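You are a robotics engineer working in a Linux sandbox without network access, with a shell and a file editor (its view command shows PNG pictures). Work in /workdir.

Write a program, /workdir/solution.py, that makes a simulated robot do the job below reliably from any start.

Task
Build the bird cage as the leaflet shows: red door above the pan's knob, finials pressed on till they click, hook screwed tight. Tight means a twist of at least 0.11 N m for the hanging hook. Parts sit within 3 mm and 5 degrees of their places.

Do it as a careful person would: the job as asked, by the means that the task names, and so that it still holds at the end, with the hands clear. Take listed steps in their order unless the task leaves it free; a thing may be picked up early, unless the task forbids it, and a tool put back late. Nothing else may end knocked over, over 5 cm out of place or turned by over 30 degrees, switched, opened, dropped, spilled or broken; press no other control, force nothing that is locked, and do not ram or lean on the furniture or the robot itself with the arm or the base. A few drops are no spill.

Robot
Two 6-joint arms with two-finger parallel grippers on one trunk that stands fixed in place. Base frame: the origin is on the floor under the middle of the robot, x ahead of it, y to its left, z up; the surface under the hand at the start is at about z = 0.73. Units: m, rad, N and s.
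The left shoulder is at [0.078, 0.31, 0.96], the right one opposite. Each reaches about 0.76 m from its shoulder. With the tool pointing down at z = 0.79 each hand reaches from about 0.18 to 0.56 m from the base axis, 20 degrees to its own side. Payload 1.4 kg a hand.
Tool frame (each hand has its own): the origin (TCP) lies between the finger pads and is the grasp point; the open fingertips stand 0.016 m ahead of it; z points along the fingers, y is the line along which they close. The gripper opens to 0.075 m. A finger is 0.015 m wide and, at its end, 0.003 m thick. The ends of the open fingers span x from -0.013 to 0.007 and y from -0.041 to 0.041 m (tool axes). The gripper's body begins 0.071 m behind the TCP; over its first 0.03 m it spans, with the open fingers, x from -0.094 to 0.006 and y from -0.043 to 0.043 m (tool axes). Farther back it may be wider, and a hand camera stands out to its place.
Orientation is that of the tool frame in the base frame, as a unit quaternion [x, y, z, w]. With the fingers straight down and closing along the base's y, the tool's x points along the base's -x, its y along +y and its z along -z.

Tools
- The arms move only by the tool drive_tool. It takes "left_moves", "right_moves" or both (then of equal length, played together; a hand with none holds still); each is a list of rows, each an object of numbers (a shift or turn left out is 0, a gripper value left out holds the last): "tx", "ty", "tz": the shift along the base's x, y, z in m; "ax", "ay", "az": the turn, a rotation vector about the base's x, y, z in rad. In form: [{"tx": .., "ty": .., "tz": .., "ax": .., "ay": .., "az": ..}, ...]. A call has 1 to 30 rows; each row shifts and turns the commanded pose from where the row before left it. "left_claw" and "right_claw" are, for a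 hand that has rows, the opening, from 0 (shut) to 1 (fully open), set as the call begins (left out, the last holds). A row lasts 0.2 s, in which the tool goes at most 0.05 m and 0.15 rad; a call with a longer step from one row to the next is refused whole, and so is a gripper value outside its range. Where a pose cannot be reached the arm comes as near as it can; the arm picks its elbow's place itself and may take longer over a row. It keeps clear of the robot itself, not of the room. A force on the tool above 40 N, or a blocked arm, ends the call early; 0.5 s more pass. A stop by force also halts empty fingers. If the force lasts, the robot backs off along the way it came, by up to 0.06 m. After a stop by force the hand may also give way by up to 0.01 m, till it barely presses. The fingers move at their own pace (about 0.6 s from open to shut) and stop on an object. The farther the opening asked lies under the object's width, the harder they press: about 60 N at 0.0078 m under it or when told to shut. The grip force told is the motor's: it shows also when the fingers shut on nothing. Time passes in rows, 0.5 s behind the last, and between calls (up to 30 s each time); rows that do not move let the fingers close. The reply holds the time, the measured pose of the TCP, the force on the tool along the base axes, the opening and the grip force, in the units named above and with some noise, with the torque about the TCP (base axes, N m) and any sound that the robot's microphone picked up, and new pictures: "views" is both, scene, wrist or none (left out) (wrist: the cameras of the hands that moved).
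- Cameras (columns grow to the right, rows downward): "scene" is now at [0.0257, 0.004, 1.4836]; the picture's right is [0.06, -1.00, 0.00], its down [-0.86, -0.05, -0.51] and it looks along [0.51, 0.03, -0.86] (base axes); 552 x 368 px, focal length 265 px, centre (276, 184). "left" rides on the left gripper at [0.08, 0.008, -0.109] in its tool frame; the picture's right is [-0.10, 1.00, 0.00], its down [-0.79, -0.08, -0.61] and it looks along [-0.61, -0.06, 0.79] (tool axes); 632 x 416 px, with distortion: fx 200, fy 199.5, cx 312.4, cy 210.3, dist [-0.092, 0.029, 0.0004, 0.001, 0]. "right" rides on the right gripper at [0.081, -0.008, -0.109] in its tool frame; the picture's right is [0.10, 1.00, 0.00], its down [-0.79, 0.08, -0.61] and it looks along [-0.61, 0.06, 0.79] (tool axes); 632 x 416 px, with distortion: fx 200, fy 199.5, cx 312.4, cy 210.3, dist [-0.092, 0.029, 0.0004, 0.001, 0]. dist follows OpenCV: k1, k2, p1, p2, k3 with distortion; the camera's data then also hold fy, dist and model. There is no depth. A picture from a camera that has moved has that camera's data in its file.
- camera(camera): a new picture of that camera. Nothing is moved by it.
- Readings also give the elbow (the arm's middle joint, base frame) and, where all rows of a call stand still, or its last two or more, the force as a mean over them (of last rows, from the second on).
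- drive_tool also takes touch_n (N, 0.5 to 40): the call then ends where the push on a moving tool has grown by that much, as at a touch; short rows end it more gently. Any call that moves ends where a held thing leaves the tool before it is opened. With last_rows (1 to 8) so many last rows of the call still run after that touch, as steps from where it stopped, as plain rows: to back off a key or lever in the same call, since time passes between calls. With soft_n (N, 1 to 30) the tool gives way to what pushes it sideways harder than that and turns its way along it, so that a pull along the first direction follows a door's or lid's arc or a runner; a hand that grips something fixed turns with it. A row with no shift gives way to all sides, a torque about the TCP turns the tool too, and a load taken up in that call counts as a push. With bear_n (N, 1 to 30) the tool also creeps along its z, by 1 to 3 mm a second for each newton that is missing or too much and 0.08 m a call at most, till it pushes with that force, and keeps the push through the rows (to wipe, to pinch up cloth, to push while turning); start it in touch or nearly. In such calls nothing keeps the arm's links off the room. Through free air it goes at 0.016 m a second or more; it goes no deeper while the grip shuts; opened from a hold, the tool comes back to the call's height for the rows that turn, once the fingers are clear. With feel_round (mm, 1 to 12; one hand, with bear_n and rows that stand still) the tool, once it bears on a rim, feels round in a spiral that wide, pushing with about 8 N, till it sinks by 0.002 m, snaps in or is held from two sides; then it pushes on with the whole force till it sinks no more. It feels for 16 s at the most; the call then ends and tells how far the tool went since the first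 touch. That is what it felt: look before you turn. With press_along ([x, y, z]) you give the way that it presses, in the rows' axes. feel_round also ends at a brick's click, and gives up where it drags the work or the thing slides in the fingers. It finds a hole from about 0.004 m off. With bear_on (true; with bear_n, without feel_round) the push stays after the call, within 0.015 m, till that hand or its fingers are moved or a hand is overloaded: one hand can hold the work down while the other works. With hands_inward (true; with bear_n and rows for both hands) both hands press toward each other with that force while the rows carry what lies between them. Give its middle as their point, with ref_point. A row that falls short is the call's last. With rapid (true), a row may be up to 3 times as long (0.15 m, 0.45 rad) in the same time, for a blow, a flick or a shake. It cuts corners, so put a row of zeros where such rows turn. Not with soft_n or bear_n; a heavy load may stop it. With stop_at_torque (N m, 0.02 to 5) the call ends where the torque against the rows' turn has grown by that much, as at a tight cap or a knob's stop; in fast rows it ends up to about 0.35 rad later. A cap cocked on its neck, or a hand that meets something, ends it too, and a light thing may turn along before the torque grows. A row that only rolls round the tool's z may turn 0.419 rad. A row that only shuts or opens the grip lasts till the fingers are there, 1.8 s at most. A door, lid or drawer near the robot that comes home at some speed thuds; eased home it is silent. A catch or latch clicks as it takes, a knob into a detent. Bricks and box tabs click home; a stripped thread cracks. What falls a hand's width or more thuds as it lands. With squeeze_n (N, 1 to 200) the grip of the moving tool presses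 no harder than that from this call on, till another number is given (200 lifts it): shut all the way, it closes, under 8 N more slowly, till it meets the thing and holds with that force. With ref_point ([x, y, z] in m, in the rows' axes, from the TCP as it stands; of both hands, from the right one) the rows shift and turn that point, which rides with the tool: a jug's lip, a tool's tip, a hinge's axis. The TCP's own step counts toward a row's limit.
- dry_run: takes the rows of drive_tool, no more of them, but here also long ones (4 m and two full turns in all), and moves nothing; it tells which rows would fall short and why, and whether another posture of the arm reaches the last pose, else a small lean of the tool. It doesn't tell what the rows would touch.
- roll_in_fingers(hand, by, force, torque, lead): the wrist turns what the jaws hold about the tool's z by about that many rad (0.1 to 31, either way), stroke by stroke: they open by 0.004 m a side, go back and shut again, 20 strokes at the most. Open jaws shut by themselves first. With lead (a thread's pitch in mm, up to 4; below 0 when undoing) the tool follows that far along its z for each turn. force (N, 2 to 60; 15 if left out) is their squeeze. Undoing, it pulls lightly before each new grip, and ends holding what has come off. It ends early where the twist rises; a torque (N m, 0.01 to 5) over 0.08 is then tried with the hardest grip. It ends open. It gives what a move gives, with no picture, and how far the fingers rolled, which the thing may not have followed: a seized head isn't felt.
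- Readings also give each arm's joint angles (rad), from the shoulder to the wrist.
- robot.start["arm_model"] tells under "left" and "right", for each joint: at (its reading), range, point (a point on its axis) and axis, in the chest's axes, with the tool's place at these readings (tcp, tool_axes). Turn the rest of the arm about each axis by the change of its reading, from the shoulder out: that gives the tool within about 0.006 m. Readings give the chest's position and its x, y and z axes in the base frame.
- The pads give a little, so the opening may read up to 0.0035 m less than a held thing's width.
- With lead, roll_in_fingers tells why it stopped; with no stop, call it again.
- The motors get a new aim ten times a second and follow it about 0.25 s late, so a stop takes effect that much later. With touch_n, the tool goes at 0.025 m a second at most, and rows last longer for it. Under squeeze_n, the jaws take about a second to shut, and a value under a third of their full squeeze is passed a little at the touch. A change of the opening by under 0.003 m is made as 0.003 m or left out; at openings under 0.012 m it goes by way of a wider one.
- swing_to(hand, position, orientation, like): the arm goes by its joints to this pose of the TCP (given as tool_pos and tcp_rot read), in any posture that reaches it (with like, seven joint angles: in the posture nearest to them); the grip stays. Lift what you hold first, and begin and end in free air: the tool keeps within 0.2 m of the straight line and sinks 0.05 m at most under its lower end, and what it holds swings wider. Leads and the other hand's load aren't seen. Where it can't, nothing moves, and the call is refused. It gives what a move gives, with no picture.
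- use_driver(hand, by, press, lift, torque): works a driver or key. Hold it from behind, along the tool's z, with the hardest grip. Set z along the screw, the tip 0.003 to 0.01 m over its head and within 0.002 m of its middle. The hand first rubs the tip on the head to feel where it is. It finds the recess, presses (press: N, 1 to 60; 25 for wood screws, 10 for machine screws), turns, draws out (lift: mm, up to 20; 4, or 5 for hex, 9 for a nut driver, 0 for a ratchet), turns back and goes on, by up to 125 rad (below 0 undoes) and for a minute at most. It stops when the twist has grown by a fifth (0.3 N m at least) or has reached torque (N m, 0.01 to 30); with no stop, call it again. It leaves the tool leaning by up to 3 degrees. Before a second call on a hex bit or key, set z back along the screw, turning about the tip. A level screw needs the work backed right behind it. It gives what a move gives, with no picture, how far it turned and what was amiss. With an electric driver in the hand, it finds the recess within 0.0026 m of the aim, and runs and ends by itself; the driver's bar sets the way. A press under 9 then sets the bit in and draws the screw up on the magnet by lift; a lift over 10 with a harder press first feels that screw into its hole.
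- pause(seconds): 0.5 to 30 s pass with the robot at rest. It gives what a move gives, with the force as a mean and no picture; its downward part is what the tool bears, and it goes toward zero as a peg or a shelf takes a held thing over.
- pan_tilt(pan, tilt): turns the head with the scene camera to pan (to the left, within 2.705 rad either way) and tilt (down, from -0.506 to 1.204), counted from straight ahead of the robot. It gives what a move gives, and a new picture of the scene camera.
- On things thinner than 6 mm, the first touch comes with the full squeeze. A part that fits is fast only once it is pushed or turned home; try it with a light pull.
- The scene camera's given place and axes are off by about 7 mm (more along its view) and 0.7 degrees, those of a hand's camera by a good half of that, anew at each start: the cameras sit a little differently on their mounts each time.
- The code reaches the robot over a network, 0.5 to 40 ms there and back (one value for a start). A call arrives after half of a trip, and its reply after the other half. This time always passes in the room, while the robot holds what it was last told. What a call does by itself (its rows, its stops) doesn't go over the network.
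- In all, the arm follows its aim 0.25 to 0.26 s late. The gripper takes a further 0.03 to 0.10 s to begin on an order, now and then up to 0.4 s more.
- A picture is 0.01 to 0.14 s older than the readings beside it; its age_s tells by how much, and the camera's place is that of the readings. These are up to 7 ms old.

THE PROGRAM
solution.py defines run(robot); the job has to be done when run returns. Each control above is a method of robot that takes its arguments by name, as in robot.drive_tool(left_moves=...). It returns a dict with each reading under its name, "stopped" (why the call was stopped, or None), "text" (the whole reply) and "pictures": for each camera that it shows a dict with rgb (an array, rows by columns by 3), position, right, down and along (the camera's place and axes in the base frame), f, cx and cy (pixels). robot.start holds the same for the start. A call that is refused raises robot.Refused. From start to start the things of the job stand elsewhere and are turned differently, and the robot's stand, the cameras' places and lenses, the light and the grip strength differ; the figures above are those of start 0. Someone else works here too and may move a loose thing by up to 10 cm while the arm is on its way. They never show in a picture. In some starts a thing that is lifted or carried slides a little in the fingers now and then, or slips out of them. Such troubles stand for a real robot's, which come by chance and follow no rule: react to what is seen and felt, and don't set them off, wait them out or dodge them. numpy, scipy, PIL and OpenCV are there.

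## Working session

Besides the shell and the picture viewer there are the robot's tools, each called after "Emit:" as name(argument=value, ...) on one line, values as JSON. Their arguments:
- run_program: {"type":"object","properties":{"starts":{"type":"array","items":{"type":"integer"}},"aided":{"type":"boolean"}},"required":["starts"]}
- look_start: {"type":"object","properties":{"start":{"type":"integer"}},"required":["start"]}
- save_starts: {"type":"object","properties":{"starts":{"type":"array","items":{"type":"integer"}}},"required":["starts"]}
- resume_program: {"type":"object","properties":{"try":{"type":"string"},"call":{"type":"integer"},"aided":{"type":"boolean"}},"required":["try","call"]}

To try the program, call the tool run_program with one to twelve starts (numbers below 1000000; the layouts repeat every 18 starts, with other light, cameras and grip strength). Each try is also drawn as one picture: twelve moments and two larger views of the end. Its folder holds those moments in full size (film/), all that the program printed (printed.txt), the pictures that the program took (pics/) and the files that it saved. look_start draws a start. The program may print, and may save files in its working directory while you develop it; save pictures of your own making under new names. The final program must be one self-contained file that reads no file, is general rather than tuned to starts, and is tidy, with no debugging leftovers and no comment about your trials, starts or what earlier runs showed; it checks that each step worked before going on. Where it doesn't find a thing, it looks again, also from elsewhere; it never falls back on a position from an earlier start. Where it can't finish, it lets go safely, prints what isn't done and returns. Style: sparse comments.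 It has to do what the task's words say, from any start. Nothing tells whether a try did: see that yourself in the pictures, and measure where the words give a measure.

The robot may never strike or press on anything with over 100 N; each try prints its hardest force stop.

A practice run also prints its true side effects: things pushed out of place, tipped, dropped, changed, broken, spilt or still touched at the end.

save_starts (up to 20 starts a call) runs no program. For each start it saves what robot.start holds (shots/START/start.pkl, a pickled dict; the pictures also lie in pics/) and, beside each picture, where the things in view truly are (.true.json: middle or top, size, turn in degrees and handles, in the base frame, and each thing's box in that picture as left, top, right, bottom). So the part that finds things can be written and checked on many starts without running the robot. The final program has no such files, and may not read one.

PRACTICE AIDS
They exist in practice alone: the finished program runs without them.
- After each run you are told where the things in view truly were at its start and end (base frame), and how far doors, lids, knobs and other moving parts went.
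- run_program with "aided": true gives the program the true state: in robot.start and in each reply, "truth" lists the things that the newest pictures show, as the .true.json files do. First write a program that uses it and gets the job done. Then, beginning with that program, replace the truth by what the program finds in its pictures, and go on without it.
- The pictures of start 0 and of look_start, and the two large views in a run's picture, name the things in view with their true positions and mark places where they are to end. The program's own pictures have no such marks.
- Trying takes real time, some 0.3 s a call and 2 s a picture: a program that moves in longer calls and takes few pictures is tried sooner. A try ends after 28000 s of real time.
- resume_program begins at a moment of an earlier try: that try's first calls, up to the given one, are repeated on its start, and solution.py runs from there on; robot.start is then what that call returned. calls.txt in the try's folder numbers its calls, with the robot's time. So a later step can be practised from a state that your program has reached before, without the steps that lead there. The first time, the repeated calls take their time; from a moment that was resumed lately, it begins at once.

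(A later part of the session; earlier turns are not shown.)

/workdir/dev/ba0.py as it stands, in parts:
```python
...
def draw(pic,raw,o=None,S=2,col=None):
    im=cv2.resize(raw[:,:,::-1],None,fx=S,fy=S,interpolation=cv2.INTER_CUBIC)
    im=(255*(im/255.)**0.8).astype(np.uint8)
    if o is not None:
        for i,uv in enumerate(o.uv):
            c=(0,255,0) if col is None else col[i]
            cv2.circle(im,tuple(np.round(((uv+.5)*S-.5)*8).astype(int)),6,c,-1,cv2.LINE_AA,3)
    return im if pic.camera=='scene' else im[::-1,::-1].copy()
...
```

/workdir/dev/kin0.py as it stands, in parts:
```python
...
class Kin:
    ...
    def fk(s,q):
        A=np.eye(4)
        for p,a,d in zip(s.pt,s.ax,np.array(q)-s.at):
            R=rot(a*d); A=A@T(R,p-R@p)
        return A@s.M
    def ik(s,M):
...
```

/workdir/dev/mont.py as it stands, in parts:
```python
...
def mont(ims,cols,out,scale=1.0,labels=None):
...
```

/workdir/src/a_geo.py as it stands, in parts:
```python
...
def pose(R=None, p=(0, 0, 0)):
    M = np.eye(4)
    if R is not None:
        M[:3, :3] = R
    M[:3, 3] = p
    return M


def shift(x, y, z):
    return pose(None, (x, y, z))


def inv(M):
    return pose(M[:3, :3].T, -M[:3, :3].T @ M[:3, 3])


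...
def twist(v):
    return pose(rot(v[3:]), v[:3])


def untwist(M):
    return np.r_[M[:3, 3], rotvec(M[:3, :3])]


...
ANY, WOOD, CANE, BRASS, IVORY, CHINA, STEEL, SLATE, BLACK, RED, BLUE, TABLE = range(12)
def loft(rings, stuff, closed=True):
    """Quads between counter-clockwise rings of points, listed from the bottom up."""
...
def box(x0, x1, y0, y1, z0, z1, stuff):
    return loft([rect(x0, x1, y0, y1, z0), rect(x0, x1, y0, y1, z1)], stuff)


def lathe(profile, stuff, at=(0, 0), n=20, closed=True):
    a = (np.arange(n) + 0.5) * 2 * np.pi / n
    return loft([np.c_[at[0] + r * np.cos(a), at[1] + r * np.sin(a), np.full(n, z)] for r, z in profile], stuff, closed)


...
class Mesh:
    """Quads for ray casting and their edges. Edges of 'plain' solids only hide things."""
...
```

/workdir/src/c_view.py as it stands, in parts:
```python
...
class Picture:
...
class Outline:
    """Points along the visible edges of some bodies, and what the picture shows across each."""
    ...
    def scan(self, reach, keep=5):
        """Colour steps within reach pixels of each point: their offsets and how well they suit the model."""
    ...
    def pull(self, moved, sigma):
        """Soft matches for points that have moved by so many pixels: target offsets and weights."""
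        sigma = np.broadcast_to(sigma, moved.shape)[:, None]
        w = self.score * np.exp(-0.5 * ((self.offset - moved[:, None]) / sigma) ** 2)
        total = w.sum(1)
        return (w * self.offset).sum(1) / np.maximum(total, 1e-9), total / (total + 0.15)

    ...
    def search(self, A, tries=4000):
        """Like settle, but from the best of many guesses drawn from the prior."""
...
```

View /workdir/v/a.png

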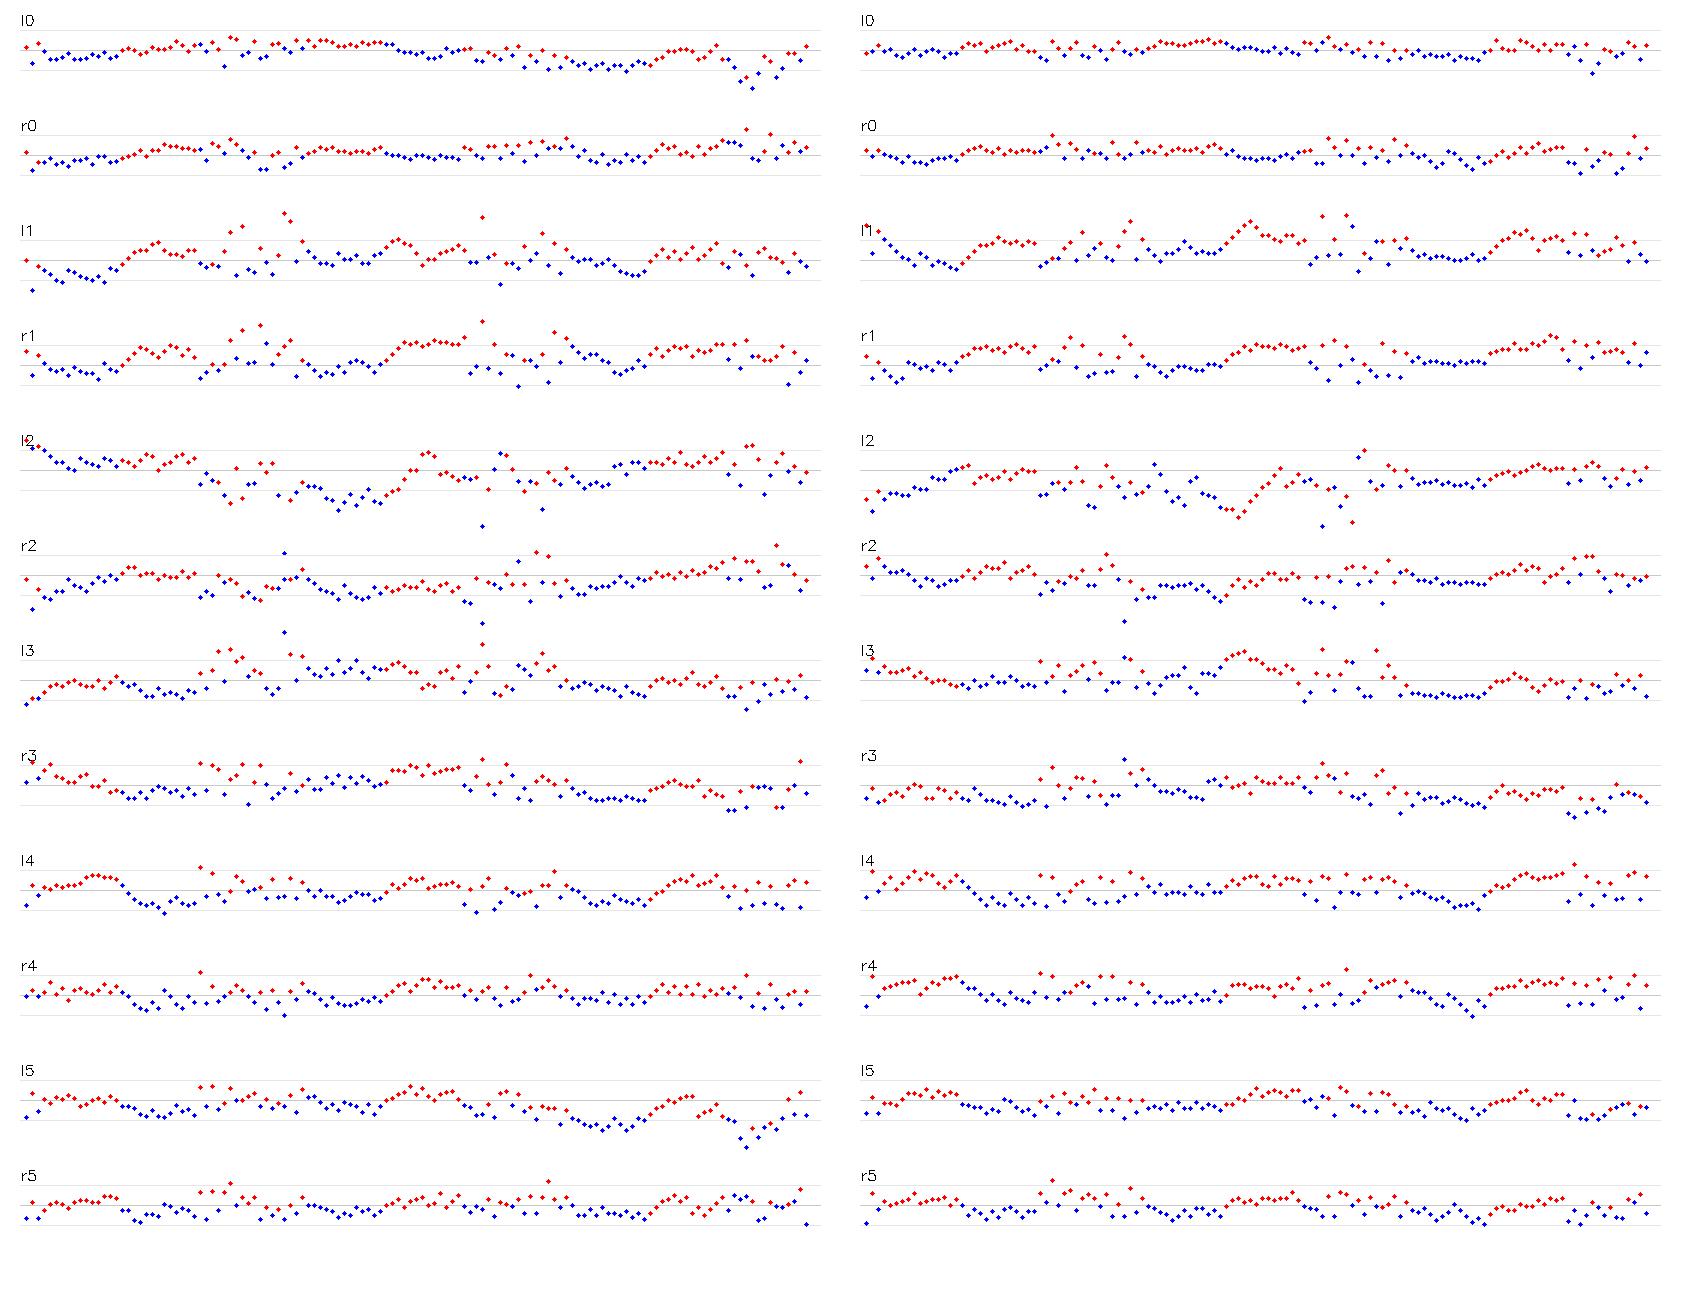

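```bash
cd /workdir && cat > dev/fric2.py <<'E'
import sys,pickle; sys.path.insert(0,'/workdir/dev')
from kin0 import *
from scipy.optimize import least_squares
np.set_printoptions(suppress=True,linewidth=170,precision=2)
for run,h in [(a,b) for a in ('runs/006_start1','runs/006_start4') for b in ('left','right')]:
    L=pickle.load(open(run+'/log.pkl','rb')); out=pickle.load(open(run+'/out.pkl','rb'))
    k=Kin(L[0][2],h)
    QC=np.array([k.ik(d[h][0]) for t,d in out]); Q=np.array([d[h][2] for t,d in out])
    tags=np.array([t[:4] for t,d in out])
    def resid(dd):
        s=np.zeros(6); R=[]
        for i in range(len(Q)):
            if i: s=np.clip(s+(Q[i]-Q[i-1])/.002,-1,1)
            A=k.fk(Q[i]+s*dd); B=k.fk(QC[i])
            R.append(np.r_[(A-B)[:3,3]*1000,Rot.from_matrix(A[:3,:3]@B[:3,:3].T).as_rotvec()*1000])
        return np.array(R)
    f=lambda dd:((lambda R:(R[1:]-.7*R[:-1]))(resid(dd))*[1,1,1,.5,.5,.5]).ravel()
    dd=least_squares(f,np.full(6,.004),x_scale=.001,loss='soft_l1').x; R=resid(dd); R0=resid(0*dd)
    print(run,h,'deadband',dd*1000)
    for t in ('ramp','rand'):
        m=tags==t; m1=m[1:]&m[:-1]; X=R-R[m].mean(0)
        a=(X[1:][m1]*X[:-1][m1]).sum(0)/(X[:-1][m1]**2).sum(0)
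        print('  ',t,'raw sd',R0[m].std(0),'mean',R[m].mean(0),'sd',R[m].std(0),'ar',a,'innov',(X[1:]-a*X[:-1])[m1].std(0))
print(np.c_[R,tags=='ramp'][:45])
E
python3 dev/fric2.py; sed -n 1,110p runs/005_start1/printed.txt | cut -c1-150 | head -64
```

```text
runs/006_start1 left deadband [2.57 4.61 3.19 2.46 4.58 3.03]
   ramp raw sd [0.9  1.6  2.58 4.33 8.06 6.03] mean [-0.32 -0.28  0.09  0.15  0.4   1.84] sd [0.84 1.07 1.67 2.81 4.9  3.2 ] ar [0.54 0.67 0.52 0.34 0.19 0.05] innov [0.7  0.8  1.43 2.61 4.83 3.23]
   rand raw sd [1.48 1.62 1.9  5.07 6.87 4.77] mean [-0.83 -0.93 -0.51 -0.12  1.95  1.15] sd [1.2  1.19 1.43 2.83 5.09 2.77] ar [0.01 0.67 0.18 0.15 0.22 0.44] innov [1.24 0.86 1.46 2.86 5.11 2.29]
runs/006_start1 right deadband [2.71 5.28 3.84 2.71 2.71 2.83]
   ramp raw sd [1.71 1.27 2.69 3.81 8.53 5.44] mean [-0.89 -0.15  0.31  0.59 -0.33 -1.23] sd [0.96 0.72 1.58 3.11 5.02 2.98] ar [0.24 0.49 0.52 0.12 0.33 0.3 ] innov [0.94 0.62 1.37 3.13 4.82 2.9 ]
   rand raw sd [2.16 1.36 2.88 4.52 9.35 4.41] mean [-0.92 -0.89  0.09  0.29  0.89 -1.6 ] sd [1.52 0.81 1.8  2.57 5.18 2.66] ar [ 0.13 -0.02 -0.13 -0.05 -0.27 -0.14] innov [1.56 0.83 1.78 2.44 5.17 2.39]
runs/006_start4 left deadband [2.24 4.22 3.92 3.2  4.35 2.51]
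   ramp raw sd [1.03 1.13 2.47 4.97 8.86 5.17] mean [-1.51  0.45  0.58 -0.92 -0.31  1.76] sd [0.77 0.67 1.53 3.33 5.4  2.57] ar [0.55 0.4  0.3  0.34 0.45 0.15] innov [0.62 0.6  1.42 3.12 4.81 2.58]
   rand raw sd [1.2  1.38 2.51 6.04 7.65 4.33] mean [-1.46  0.1   0.11 -1.31  0.8   1.38] sd [0.79 0.98 1.48 2.73 4.28 2.54] ar [-0.    0.32 -0.25 -0.06 -0.31 -0.03] innov [0.8  0.94 1.43 2.8  4.18 2.62]
runs/006_start4 right deadband [3.18 4.9  4.2  2.6  4.07 3.78]
   ramp raw sd [1.62 1.25 2.65 4.34 8.45 5.72] mean [-1.01 -0.09  0.75  1.41  1.51 -0.88] sd [1.13 0.72 1.2  2.8  4.48 3.08] ar [0.38 0.37 0.35 0.1  0.23 0.21] innov [1.02 0.65 1.13 2.81 4.3  3.  ]
   rand raw sd [1.87 1.63 2.61 5.59 7.96 4.72] mean [-1.11 -0.11  0.37  1.75  2.3   0.36] sd [0.95 1.1  1.4  2.55 4.29 2.37] ar [ 0.01  0.46  0.35 -0.19 -0.06  0.12] innov [0.96 0.97 1.34 2.56 4.43 2.3 ]
[[  1.75   0.34   3.28   7.87  -1.04   3.04   0.  ]
 [ -1.05  -0.12  -0.35  -1.42   4.17  -5.02   1.  ]
 [ -0.35  -0.22  -0.18   2.96   5.08   0.82   1.  ]
 [  2.9    0.55   3.27  -1.57  -7.31  -2.9    1.  ]
 [  0.33  -0.23   0.85  -2.69   4.14   0.94   1.  ]
 [ -0.18  -0.77  -0.8   -0.91   7.43  -6.42   1.  ]
 [ -0.43  -0.35  -1.76  -0.92   9.6   -4.16   1.  ]
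 [ -0.07   0.64   0.71   1.53   4.27  -0.89   1.  ]
 [  1.59   0.01   3.04   4.67  -6.52  -2.93   1.  ]
 [  0.25   0.74   1.96   3.57  -3.13   3.23   1.  ]
 [ -0.87  -0.61   0.5   -2.91   0.63  -3.73   1.  ]
 [ -1.04   0.19   1.64  -0.82   2.43  -0.83   1.  ]
 [ -1.52  -0.22   0.69   0.68   6.13  -0.91   1.  ]
 [ -0.26  -0.37   1.53   2.31  -2.37  -2.22   1.  ]
 [ -1.    -0.11   1.31   3.62   1.89  -0.29   1.  ]
 [ -1.43  -0.43   0.67   3.59   6.64  -5.04   1.  ]
 [ -0.62   0.6    2.13   5.44   0.2    0.14   1.  ]
 [ -0.64  -0.92   3.01   3.76  -0.52  -6.69   1.  ]
 [  0.58  -1.01   2.58   2.98  -2.01 -12.8    1.  ]
 [ -1.12  -0.12   1.16   5.22  -1.54   1.3    1.  ]
 [ -1.18  -0.36   0.21   1.77   2.33  -1.     1.  ]
 [ -0.81   0.1    1.23   0.36   0.55  -2.8    1.  ]
 [ -1.69   0.89   0.29   2.66   4.83   3.58   1.  ]
 [ -1.47  -0.17   0.6    0.93   4.    -2.22   1.  ]
 [ -1.08   0.52   0.69  -2.2    3.37   3.93   1.  ]
 [ -2.69   0.26  -0.24   2.6    6.05   4.74   1.  ]
 [ -2.2    0.34   0.77   0.83   4.26   2.91   1.  ]
 [ -2.37  -0.13   0.31  -0.09   6.88  -1.25   1.  ]
 [ -1.6   -0.19   0.19  -1.63   5.56   1.3    1.  ]
 [ -2.58   0.71   0.24   3.19   6.13   3.79   1.  ]
 [ -1.4   -1.33  -0.59   3.61   4.52   2.61   0.  ]
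 [ -0.85  -2.61   1.19  -0.45   3.75  -0.97   0.  ]
 [  1.26  -1.64   1.78   4.34  -8.04   2.97   0.  ]
 [ -2.26  -1.41   0.13  -0.21   3.75  -0.     0.  ]
 [ -1.29  -0.11   3.23   5.25  -3.6    2.08   0.  ]
 [ -0.3   -1.05   2.46   0.69  -2.72   0.87   0.  ]
 [ -1.51  -0.15  -0.36   0.58   1.32  -0.14   0.  ]
 [  0.07  -0.46   1.02   1.32  -2.27   5.84   0.  ]
 [ -1.18  -1.24  -0.86   2.77   7.44   6.02   0.  ]
 [ -0.89   0.71  -0.23  -0.25   1.78   1.83   0.  ]
 [ -0.68  -0.89   0.6    2.58   5.81   0.42   0.  ]
 [ -0.34  -0.29  -1.38  -0.84   9.46   0.42   0.  ]
 [ -0.34  -0.21   0.43   5.23   2.08  -3.26   0.  ]
 [  0.36   1.68   3.45   5.47  -6.92   0.17   0.  ]
 [ -1.38  -0.47  -0.46   4.28  -4.47  -1.42   0.  ]]
1 right aim [ 0.385 -0.31   0.8  ] err [ 3.3 -2.4  4.8] [-0.3 -0.3 -0.3] None [-0.5, 0.3, 0.6] 0.0
2 hold t 3.4 [ 3.2 -2.5  4.8] [-0.29 -0.29 -0.3 ] [-0.7, -1.2, 0.3] [-0.02, -0.08, 0.31] None 0.53s
3 hold t 4.5 [ 3.2 -2.5  4.8] [-0.29 -0.29 -0.3 ] [0.4, 0.2, -0.1] [-0.36, 0.13, -0.05] None 0.53s
4 tx1 t 5.5 [ 2.6 -2.3  3. ] [-0.17 -0.07 -0.27] [0.1, 0.0, 0.8] None None 0.45s
5 tx1 t 6.4 [ 2.9 -1.1  2.6] [-0.2  -0.07 -0.16] [0.2, -0.1, 0.3] None None 0.58s
6 tx1 t 7.3 [ 2.9 -1.1  2.6] [-0.2  -0.07 -0.16] [-0.3, 0.6, -0.3] None None 0.47s
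7 tx1 t 8.2 [ 2.8 -1.1  1. ] [-0.2   0.18 -0.16] [-0.7, 0.2, 0.1] None None 0.49s
8 tx1 t 9.1 [ 2.8 -0.7  1. ] [-0.2   0.18 -0.16] [-0.4, -0.3, -0.7] None None 0.43s
9 tx-1 t 10.0 [ 2.8 -0.7  1. ] [-0.2   0.18 -0.16] [-1.1, 0.8, -0.2] None None 0.50s
10 tx-1 t 10.9 [ 3.  -0.5  0.9] [-0.2   0.04 -0.16] [-0.3, -0.3, -0.1] None None 0.51s
11 tx-1 t 11.8 [ 3.  -1.3  0.9] [-0.17  0.04 -0.27] [0.6, -0.5, 0.1] None None 0.63s
12 tx-1 t 12.8 [ 0.7 -1.  -0.7] [-0.2   0.18 -0.16] [-0.5, -0.2, -0.6] None None 0.52s
13 tx-1 t 13.7 [-0.3 -0.3 -0.2] [-0.2   0.18 -0.16] [0.5, 0.3, -0.3] None None 0.56s
14 tx-1 t 14.6 [-1.6 -0.5 -0.4] [-0.2   0.18 -0.16] [1.2, -0.1, -0.3] None None 0.51s
15 tx-1 t 15.5 [-3.1 -0.3 -0.4] [-0.2   0.29 -0.16] [0.6, -0.4, -0.5] None None 0.48s
16 tx-1 t 16.4 [-3.9 -0.3 -0.7] [-0.2   0.29 -0.16] [0.4, -0.7, 0.7] None None 0.54s
17 tx-1 t 17.3 [-4.9 -0.2 -1. ] [-0.2   0.29 -0.16] [0.6, 0.4, -0.1] None None 0.63s
18 tx-1 t 18.2 [-5.8  0.  -1.3] [-0.2   0.29 -0.16] [0.7, -0.2, -0.8] None None 0.47s
19 tx1 t 19.1 [-5.6 -0.2 -1.1] [-0.2   0.29 -0.16] [-0.3, -0.5, 0.1] None None 0.46s
20 tx1 t 20.0 [-5.7 -1.  -1.1] [-0.17  0.29 -0.27] [-0.3, -0.1, -0.5] None None 0.45s
21 tx1 t 20.9 [-3.4 -1.   0.1] [-0.2   0.04 -0.16] [1.0, 0.0, 0.3] None None 0.46s
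22 tx1 t 21.9 [-2.8 -0.3  0.4] [-0.2   0.04 -0.16] [-0.9, -0.2, 0.6] None None 0.50s
23 tx1 t 22.8 [-2.1 -0.6  0.7] [-0.2  -0.07 -0.16] [-0.1, -0.8, 0.7] None None 0.59s
24 ty1 t 23.7 [-1.1  0.   1. ] [-0.2  -0.18 -0.16] [-0.8, -0.4, -0.3] None None 0.47s
25 ty1 t 24.6 [-1.2  0.5  0.5] [-0.09 -0.07 -0.14] [0.8, -1.4, 0.5] None None 0.47s
26 ty1 t 25.5 [-0.8  2.3  0.6] [-0.09 -0.18 -0.14] [0.6, -0.5, 0.3] None None 0.50s
27 ty1 t 26.4 [-0.5  3.8  0.6] [ 0.02 -0.18 -0.11] [-0.5, -0.5, -0.3] None None 0.47s
28 ty1 t 27.3 [-0.5  3.8  0.6] [ 0.02 -0.18 -0.11] [-0.3, -0.4, -0.5] None None 0.48s
29 ty-1 t 28.2 [0.  3.7 0.8] [ 0.02 -0.18 -0.11] [-1.4, -0.3, -0.8] None None 0.59s
30 ty-1 t 29.1 [0.  3.1 1.2] [ 0.05 -0.18 -0.22] [-0.9, -0.6, 0.1] None None 0.48s
31 ty-1 t 30.1 [0.  2.9 1.2] [ 0.05 -0.18 -0.22] [0.5, 0.1, -1.1] None None 0.46s
32 ty-1 t 31.0 [0.  2.6 1.2] [-0.04 -0.18 -0.36] [-0.9, 0.9, -0.2] None None 0.49s
33 ty-1 t 31.9 [-0.2  1.1  1.2] [-0.04 -0.18 -0.36] [0.8, 0.2, 0.0] None None 0.47s
34 ty-1 t 32.8 [ 0.1 -0.3  1. ] [-0.04 -0.18 -0.36] [-0.7, 0.5, 0.5] None None 0.46s
35 ty-1 t 33.7 [ 0.  -0.7  0.8] [-0.15 -0.18 -0.39] [-0.3, -0.6, 0.5] None None 0.64s
36 ty-1 t 34.6 [-0.3 -1.4  1. ] [-0.17 -0.18 -0.27] [-0.1, -0.1, 0.2] None None 0.53s
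37 ty-1 t 35.5 [-0.1 -2.6  1. ] [-0.17 -0.18 -0.27] [0.1, -0.3, 0.4] None None 0.53s
38 ty-1 t 36.4 [-0.1 -4.   1.1] [-0.17 -0.18 -0.27] [-0.7, 0.5, 0.5] None None 0.53s
39 ty1 t 37.4 [-0.1 -3.9  1.1] [-0.17 -0.18 -0.27] [-0.6, -0.1, 0.6] None None 0.51s
40 ty1 t 38.3 [-0.1 -3.1  1.1] [-0.2  -0.18 -0.16] [-0.4, 0.0, -1.2] None None 0.51s
41 ty1 t 39.2 [-0.1 -3.1  1.1] [-0.2  -0.18 -0.16] [-0.1, 0.2, -0.3] None None 0.61s
42 ty1 t 40.1 [ 0.  -2.4  1. ] [-0.22 -0.18 -0.05] [0.0, 0.9, 0.3] None None 0.53s
43 ty1 t 41.0 [ 0.  -1.2  1.2] [-0.11 -0.18 -0.02] [0.2, 0.5, 0.2] None None 0.56s
44 tz1 t 41.9 [ 0.  -1.2  1.2] [-0.11 -0.18 -0.02] [-0.7, -0.4, -0.5] None None 0.51s
45 tz1 t 42.8 [-0.7 -0.8  0.9] [-0.11  0.04 -0.02] [0.6, 0.3, -1.0] None None 0.53s
46 tz1 t 43.7 [-1.4 -0.9  1.1] [-0.11  0.04 -0.02] [-0.3, 0.0, -1.0] None None 0.55s
47 tz1 t 44.6 [-2.  -0.8  2.4] [-0.09  0.18 -0.14] [0.2, -0.2, 0.0] None None 0.64s
48 tz1 t 45.5 [-1.7 -0.9  2.7] [-0.09  0.18 -0.14] [0.3, -1.1, -0.6] None None 0.50s
49 tz-1 t 46.5 [-1.9  0.   2.5] [ 0.02  0.18 -0.11] [-0.4, -1.0, -0.3] None None 0.50s
50 tz-1 t 47.4 [-1.3 -0.1  2.7] [-0.09  0.04 -0.14] [0.2, 0.3, 0.5] None None 0.44s
51 tz-1 t 48.3 [-1.4 -0.1  2.7] [-0.09  0.04 -0.14] [0.6, -0.6, -0.9] None None 0.50s
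52 tz-1 t 49.2 [-0.6  0.   2.8] [-0.09 -0.07 -0.14] [-0.3, 0.4, 0.2] None None 0.51s
53 tz-1 t 50.1 [ 0.1 -0.4  2.4] [-0.09 -0.18 -0.14] [-0.2, 0.1, 0.0] None None 0.64s
54 tz-1 t 51.0 [ 0.4 -0.4  0.9] [-0.09 -0.18 -0.14] [0.6, -0.9, -0.1] None None 0.51s
55 tz-1 t 51.9 [ 0.4 -1.1  0. ] [-0.06 -0.29 -0.25] [0.1, -0.1, -0.2] None None 0.49s
56 tz-1 t 52.8 [ 0.5 -0.8  0.2] [-0.09 -0.29 -0.14] [-0.8, 0.2, 1.0] None None 0.51s
57 tz-1 t 53.8 [ 0.8 -0.3 -1.1] [-0.09 -0.29 -0.14] [-0.5, 0.2, 0.4] None None 0.50s
58 tz-1 t 54.7 [ 0.8  0.  -1.6] [-0.09 -0.29 -0.14] [0.4, -1.0, 0.2] None None 0.50s
59 tz1 t 55.6 [ 0.8  0.  -1.6] [-0.09 -0.29 -0.14] [0.0, -0.2, -0.3] None None 0.65s
60 tz1 t 56.5 [ 0.8 -0.2 -1.6] [-0.09 -0.29 -0.14] [-0.7, -0.1, 0.6] None None 0.49s
61 tz1 t 57.4 [ 0.6  0.2 -1.6] [ 0.02 -0.18 -0.11] [0.1, 0.1, -0.3] None None 0.51s
62 tz1 t 58.3 [-0.2 -0.3 -1.8] [ 0.05  0.04 -0.22] [-1.6, 0.8, -0.2] None None 0.52s
63 tz1 t 59.2 [-0.2 -0.3 -1.8] [ 0.05  0.04 -0.22] [-0.9, -0.3, -0.9] None None 0.56s
64 az1 t 60.1 [-1.  -0.1 -1.7] [-0.05  0.18  0.22] [0.0, 0.2, -0.6] None None 0.54s
```

```bash
cd /workdir && cat dev/mont.py && cat > dev/finger1.py <<'E'
exec(open('/workdir/dev/ba0.py').read().split("if __name__")[0])
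np.set_printoptions(suppress=True,linewidth=170,precision=2)
def mount(h):
    s=1 if h=='left' else -1
    R=np.array([[-.097*s,.995,0],[-.788,-.077*s,-.611],[-.608,-.059*s,.791]]).T
    return pose(Rotation.from_matrix(R).as_matrix(),(0.080,.0078*s,-.1096))
F=dict(z0=16,a0=-5,b0=4,t0=2.5,c0=4, a1=-8.5,b1=6,t1=3.5,c1=6, a2=-31,b2=9,t2=12,c2=9, z3=-63,a3=-62,b3=13,t3=24,c3=13,y=0.)
def finger(F,s):
    globals().update(F)
    rings=[[(a,y,z),(b,y,z),(c,y+t,z),(a,y+t*k,z)] for z,a,b,c,t,k in ((z3,a3,b3,c3,t3,.3),(-20,a2,b2,c2,t2,.3),(12,a1,b1,c1,t1,.7),(z0,a0,b0,c0,t0,.7))]
    rings=np.array(rings,float)
    if s<0: rings=rings[:,::-1]*(1,-1,1)
    return Mesh(loft(rings,BLACK),box(-90,14,-4*s,s*(t3+.5),-73,z3-.1,BLACK))
BODY=Mesh([],box(-94,10,-46,46,-84,-62,BLACK)+lathe([(31,-200),(31,-80)],BLACK,(-44.5,0),n=12))
def bodies(v,Ms):
    C=inv(v['C'])
    return [(Ms[0],C@shift(0,-v['w']/2,0)),(Ms[1],C@shift(0,v['w']/2,0)),(BODY,C)]
if __name__=='__main__':
    G=[]
    for s in range(18):
        st=pickle.load(open(f'shots/{s}/start.pkl','rb'))
        for h in ('left','right'):
            G.append(dict(h=h,C=mount(h),V=[(Picture(h,st['pictures'][h]),st[h+'_gripper_width'],st['pictures'][h]['rgb'])]))
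    L=pickle.load(open('runs/005_start1/log.pkl','rb'))
    for k,h in enumerate(('left','right')):
        G[2+k]['V']+=[(Picture(h,L[i][2]['pictures'][h]),L[i][2][h+'_gripper_width'],L[i][2]['pictures'][h]['rgb']) for i in (108,109,110,111,112,117,126)]
    del L
    keys=list(F); sd=np.array([.0025]*3+[.005]*3); F0=dict(F)
    for it,sg in enumerate((4,3,3,2,2,1.5,1.5,1,1,1,.8,.8)):
        Ms=[finger(F,s) for s in (-1,1)]
        dE=[[(finger({**F,k:F[k]+.05},s).edges-M.edges)/.05 for k in keys] for s,M in zip((-1,1),Ms)]
        N=6*len(G)+len(keys); H=np.zeros((N,N)); g=np.zeros(N); tot=rs=0
        for gi,Gr in enumerate(G):
            for pic,w,raw in Gr['V']:
                B=bodies(dict(C=Gr['C'],w=w),Ms); o=Outline(pic,B,(0,1),1.5); o.scan(18 if it<2 else 2.5*sg+1); o.score*=o.step[:,None]
                if it<2 and len(Gr['V'])==1 or it==0:
                    A=-o.gain*sd; z=o.search(A,1500); t,wt=o.pull(A@z,2.)
                else: t,wt=o.pull(np.zeros(len(o.uv)),sg)
                wt=wt/(sg*2)**2; J=np.zeros((len(t),N)); J[:,6*gi:6*gi+6]=-o.gain
                for b in (0,1):
                    s=np.flatnonzero(o.body==b); gl=o.gain[s,:3]@B[b][1][:3,:3]
                    for j,e in enumerate(dE[b]):
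                        ee=e[o.edge[s]]; J[s,6*len(G)+j]=(gl*(ee[:,0]*(1-o.along[s,None])+ee[:,1]*o.along[s,None])).sum(1)
                H+=(J.T*wt)@J; g+=(J.T*wt)@t; tot+=wt.sum(); rs+=(wt*t*t).sum()
        pr=np.r_[np.tile(sd,len(G)),[.3 if k in('z0','y') else 4 for k in keys]]
        mean=np.r_[np.concatenate([untwist(inv(x['C'])@mount(x['h'])) for x in G]),[F0[k]-F[k] for k in keys]]
        Hp=H+np.diag(1/pr**2); x=np.linalg.solve(Hp,g+mean/pr**2); S=np.sqrt(np.diag(np.linalg.inv(Hp)))
        for gi,Gr in enumerate(G): Gr['C']=Gr['C']@twist(x[6*gi:6*gi+6])
        for j,k in enumerate(keys): F[k]+=x[6*len(G)+j]
        print(it,round(tot*(2*sg)**2),np.sqrt(rs/tot).round(3))
    print('  '.join(f'{k}={F[k]:.1f}({S[6*len(G)+j]:.1f})' for j,k in enumerate(keys)))
    E=np.array([untwist(inv(mount(x['h']))@x['C']) for x in G])*1000; print('mean',E.mean(0),'sd',E.std(0)); print(E[:6])
    Ms=[finger(F,s) for s in (-1,1)]; ims=[]
    for Gr,k in ((G[0],0),(G[1],0),(G[2],2),(G[3],3),(G[10],0),(G[21],0)):
        pic,w,raw=Gr['V'][k]; o=Outline(pic,bodies(dict(C=Gr['C'],w=w),Ms),(0,1),3)
        ims.append(draw(pic,raw,o,3)[150:780,500:1450])
    mont(ims,2,'v/a.png',.9)
E
python3 dev/finger1.py
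```

```text
import cv2,numpy as np,sys
def mont(ims,cols,out,scale=1.0,labels=None):
    h=max(i.shape[0] for i in ims); w=max(i.shape[1] for i in ims)
    T=[]
    for k,i in enumerate(ims):
        t=np.zeros((h,w,3),np.uint8); t[:i.shape[0],:i.shape[1]]=i
        if scale!=1: t=cv2.resize(t,None,fx=scale,fy=scale,interpolation=cv2.INTER_CUBIC if scale>1 else cv2.INTER_AREA)
        if labels: cv2.putText(t,str(labels[k]),(4,16),0,0.55,(0,255,255),1,cv2.LINE_AA)
        T.append(t)
    while len(T)%cols: T.append(np.zeros_like(T[0]))
    cv2.imwrite(out,np.vstack([np.hstack(T[r:r+cols]) for r in range(0,len(T),cols)]))
0 8825 5.001
1 8647 0.964
2 9198 0.87
3 7429 0.732
4 7452 0.684
5 7528 0.634
6 7587 0.605
7 7128 0.518
8 6534 0.477
9 6219 0.469
10 5771 0.423
11 5631 0.418
z0=16.2(0.3)  a0=-4.2(0.9)  b0=3.4(1.0)  t0=2.5(4.0)  c0=4.0(4.0)  a1=-10.3(0.6)  b1=13.5(0.5)  t1=2.7(1.8)  c1=5.7(3.6)  a2=-32.3(0.5)  b2=7.1(0.5)  t2=9.8(0.7)  c2=7.6(0.7)  z3=-64.0(3.3)  a3=-58.5(2.4)  b3=12.7(4.0)  t3=27.1(1.5)  c3=7.9(0.8)  y=0.7(0.1)
mean [ 0.19 -0.06  0.19  0.11 -0.2  -0.21] sd [2.64 2.14 3.98 1.07 2.13 3.21]
[[ 0.44 -2.01  2.15  1.81 -0.66 -0.08]
 [ 2.24  3.8  -3.23 -1.34  0.13 -2.45]
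 [-2.07  4.35  0.1   0.7   0.71  3.5 ]
 [ 0.67 -0.5  -2.52  0.36 -4.78 -6.13]
 [-2.73  2.25 -4.67 -1.21  0.54  7.78]
 [ 1.67 -0.79 -5.88 -0.47  1.21  0.78]]
```

View /workdir/v/a.png

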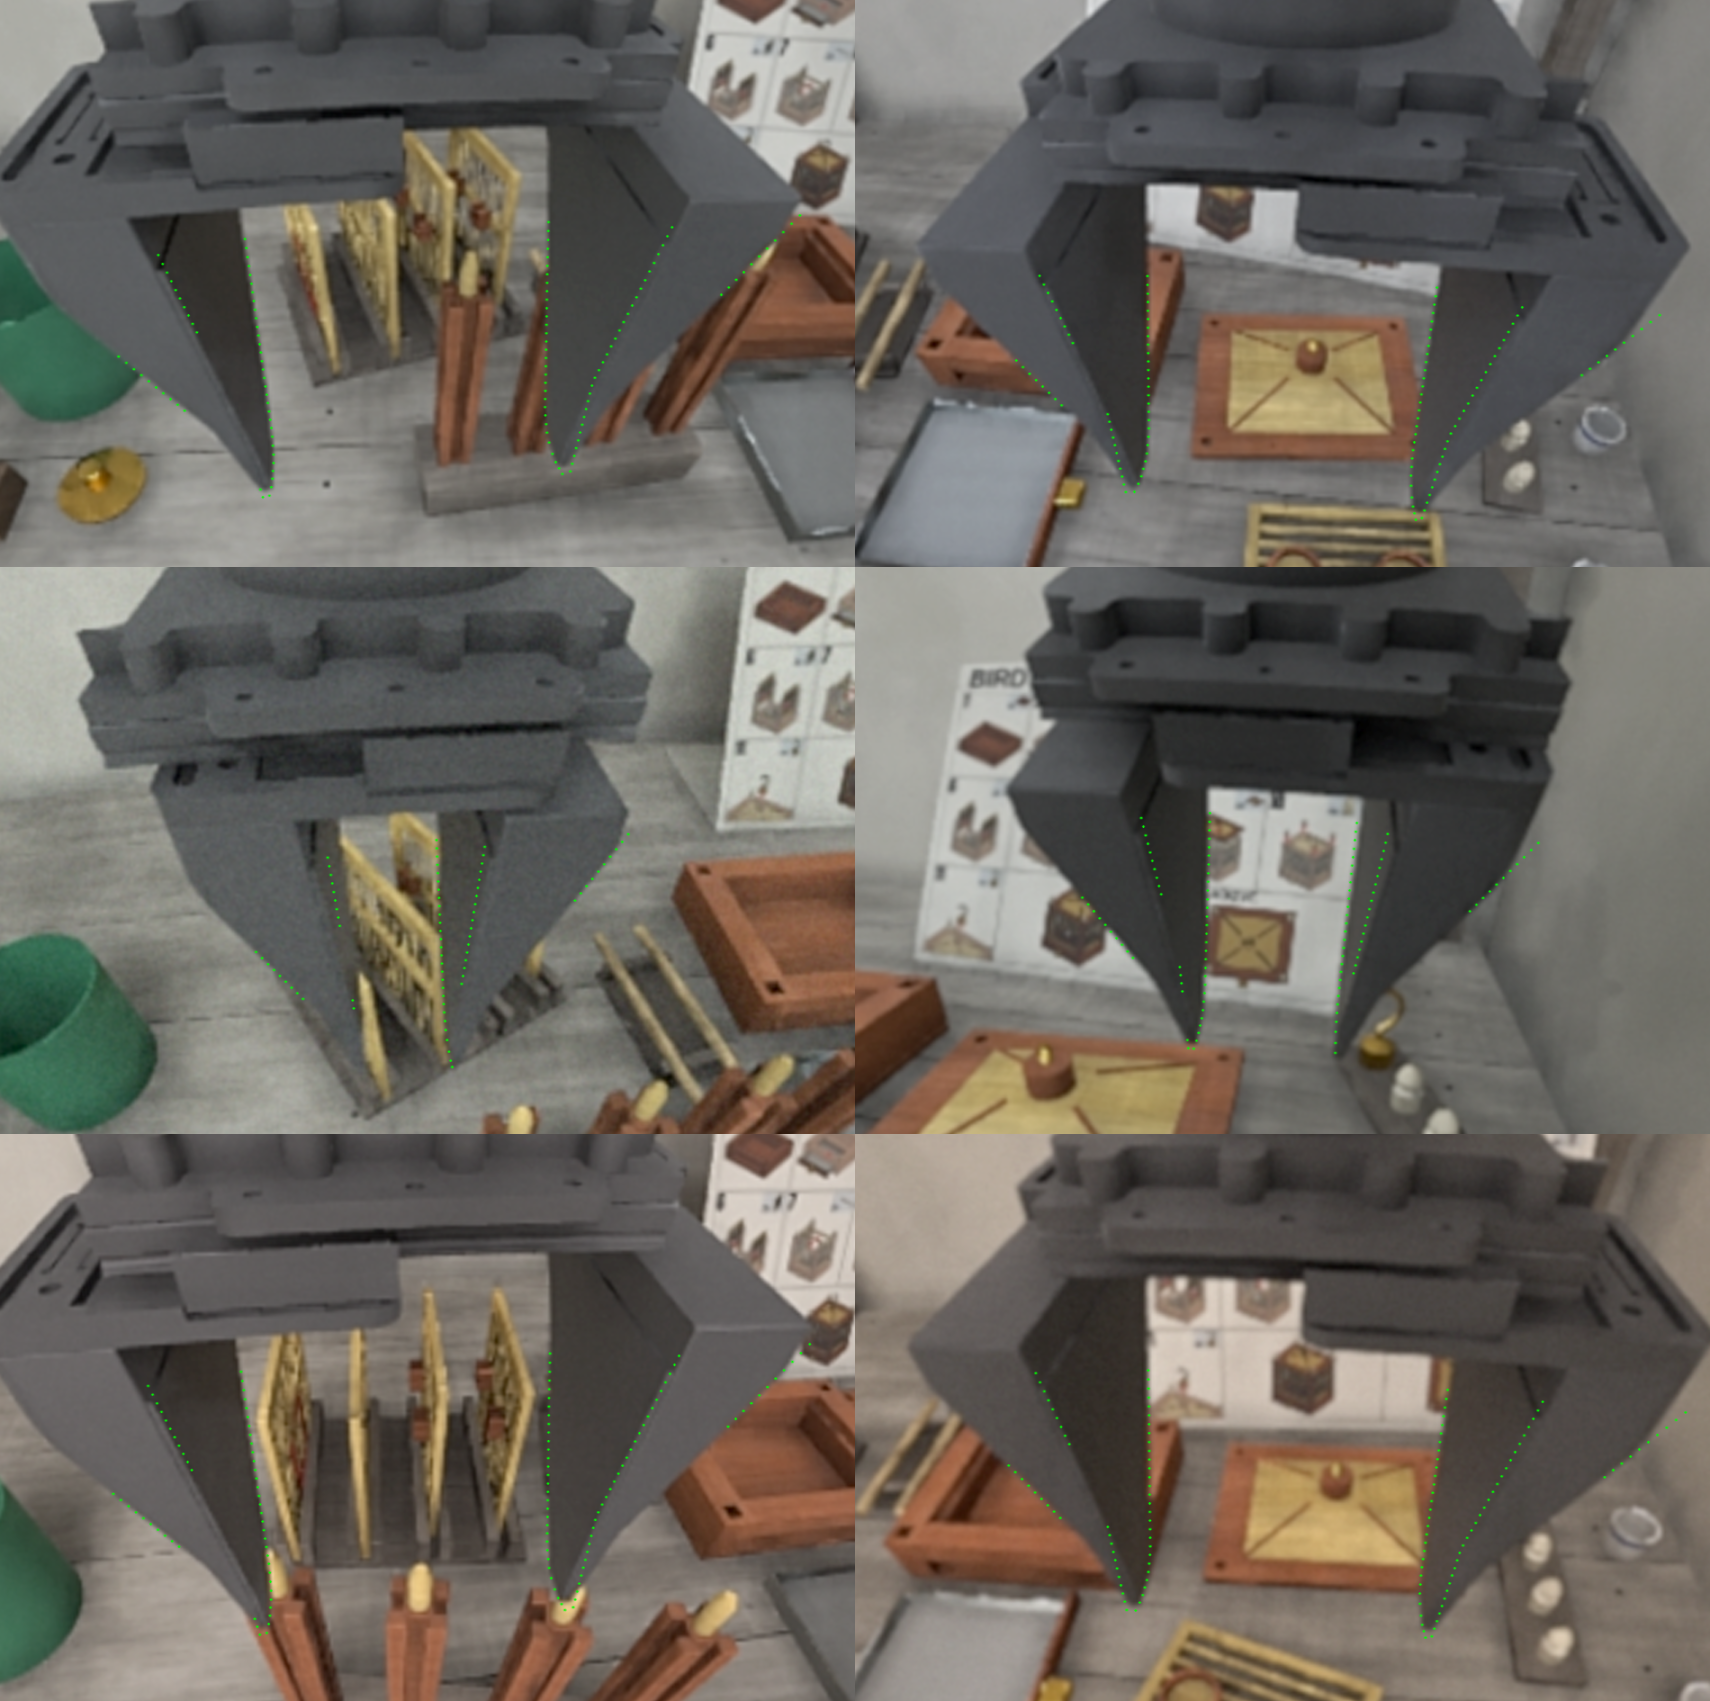

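```bash
cd /workdir && python3 - <<'E'
s=open('dev/finger1.py').read()
a=s.index('F=dict('); b=s.index('BODY=')
s=s[:a]+'''F=dict(z0=16,a0=-4.2,b0=4,t0=2.5, a1=-9.5,b1=5.5,t1=3.5, z2=-10,a2=-25.5,b2=7,t2=7.5, z3=-46,a3=-47,b3=8,t3=21, z4=-62,a4=-58,b4=9,t4=24,y=0.5)
def finger(F,s):
    globals().update(F)
    rings=[[(a,y,z),(b,y,z),(b,y+t,z),(a,y+t*k,z)] for z,a,b,t,k in ((z4,a4,b4,t4,.3),(z3,a3,b3,t3,.3),(z2,a2,b2,t2,.4),(12,a1,b1,t1,.7),(z0,a0,b0,t0,.7))]
    rings=np.array(rings,float)
    if s<0: rings=rings[:,::-1]*(1,-1,1)
    tri=[[(t,m) for q,m in loft(rings,BLACK)[0] for t in ([q[0],q[1],q[2],q[2]],[q[0],q[2],q[3],q[3]])]]
    return Mesh(tri,box(-90,b4,0,s*t4,-73,z4-.1,BLACK))
'''+s[b:]
s=s.replace("box(-94,10,-46,46,-84,-62,BLACK)","box(-94,8,-44,44,-84,-71,BLACK)+box(-50,11,-22,22,-75,-58,BLACK)")
open('dev/finger1.py','w').write(s)
E
python3 dev/finger1.py
```

```text
0 9053 4.5
1 9392 1.194
2 9800 0.727
3 9552 0.636
4 9609 0.579
5 9472 0.531
6 9494 0.504
7 9196 0.46
8 9221 0.436
9 9238 0.429
10 9038 0.396
11 9040 0.378
z0=15.9(0.3)  a0=-4.0(0.9)  b0=6.2(0.5)  t0=2.5(0.4)  a1=-9.2(0.6)  b1=7.5(0.6)  t1=2.4(0.4)  z2=-11.7(0.6)  a2=-26.8(0.6)  b2=6.8(0.5)  t2=7.3(0.2)  z3=-51.3(0.4)  a3=-47.6(0.8)  b3=7.1(0.5)  t3=23.3(0.2)  z4=-66.6(0.4)  a4=-58.0(4.0)  b4=12.9(0.6)  t4=19.0(0.3)  y=0.6(0.1)
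mean [ 0.18 -0.16  0.38 -0.1   0.23 -0.29] sd [2.52 2.06 4.24 2.41 3.71 3.38]
[[ 0.66 -1.81  2.16  4.23 -2.21 -2.  ]
 [ 1.81  3.74 -3.25 -1.61  2.69 -1.62]
 [-1.97  4.09  0.4   0.55 -0.02  2.21]
 [-0.12 -0.63 -2.21  1.79  0.49 -5.53]
 [-2.24  1.96 -4.57 -3.16 -2.14  7.19]
 [ 1.19 -0.72 -5.98  0.51  4.24  2.86]]
```

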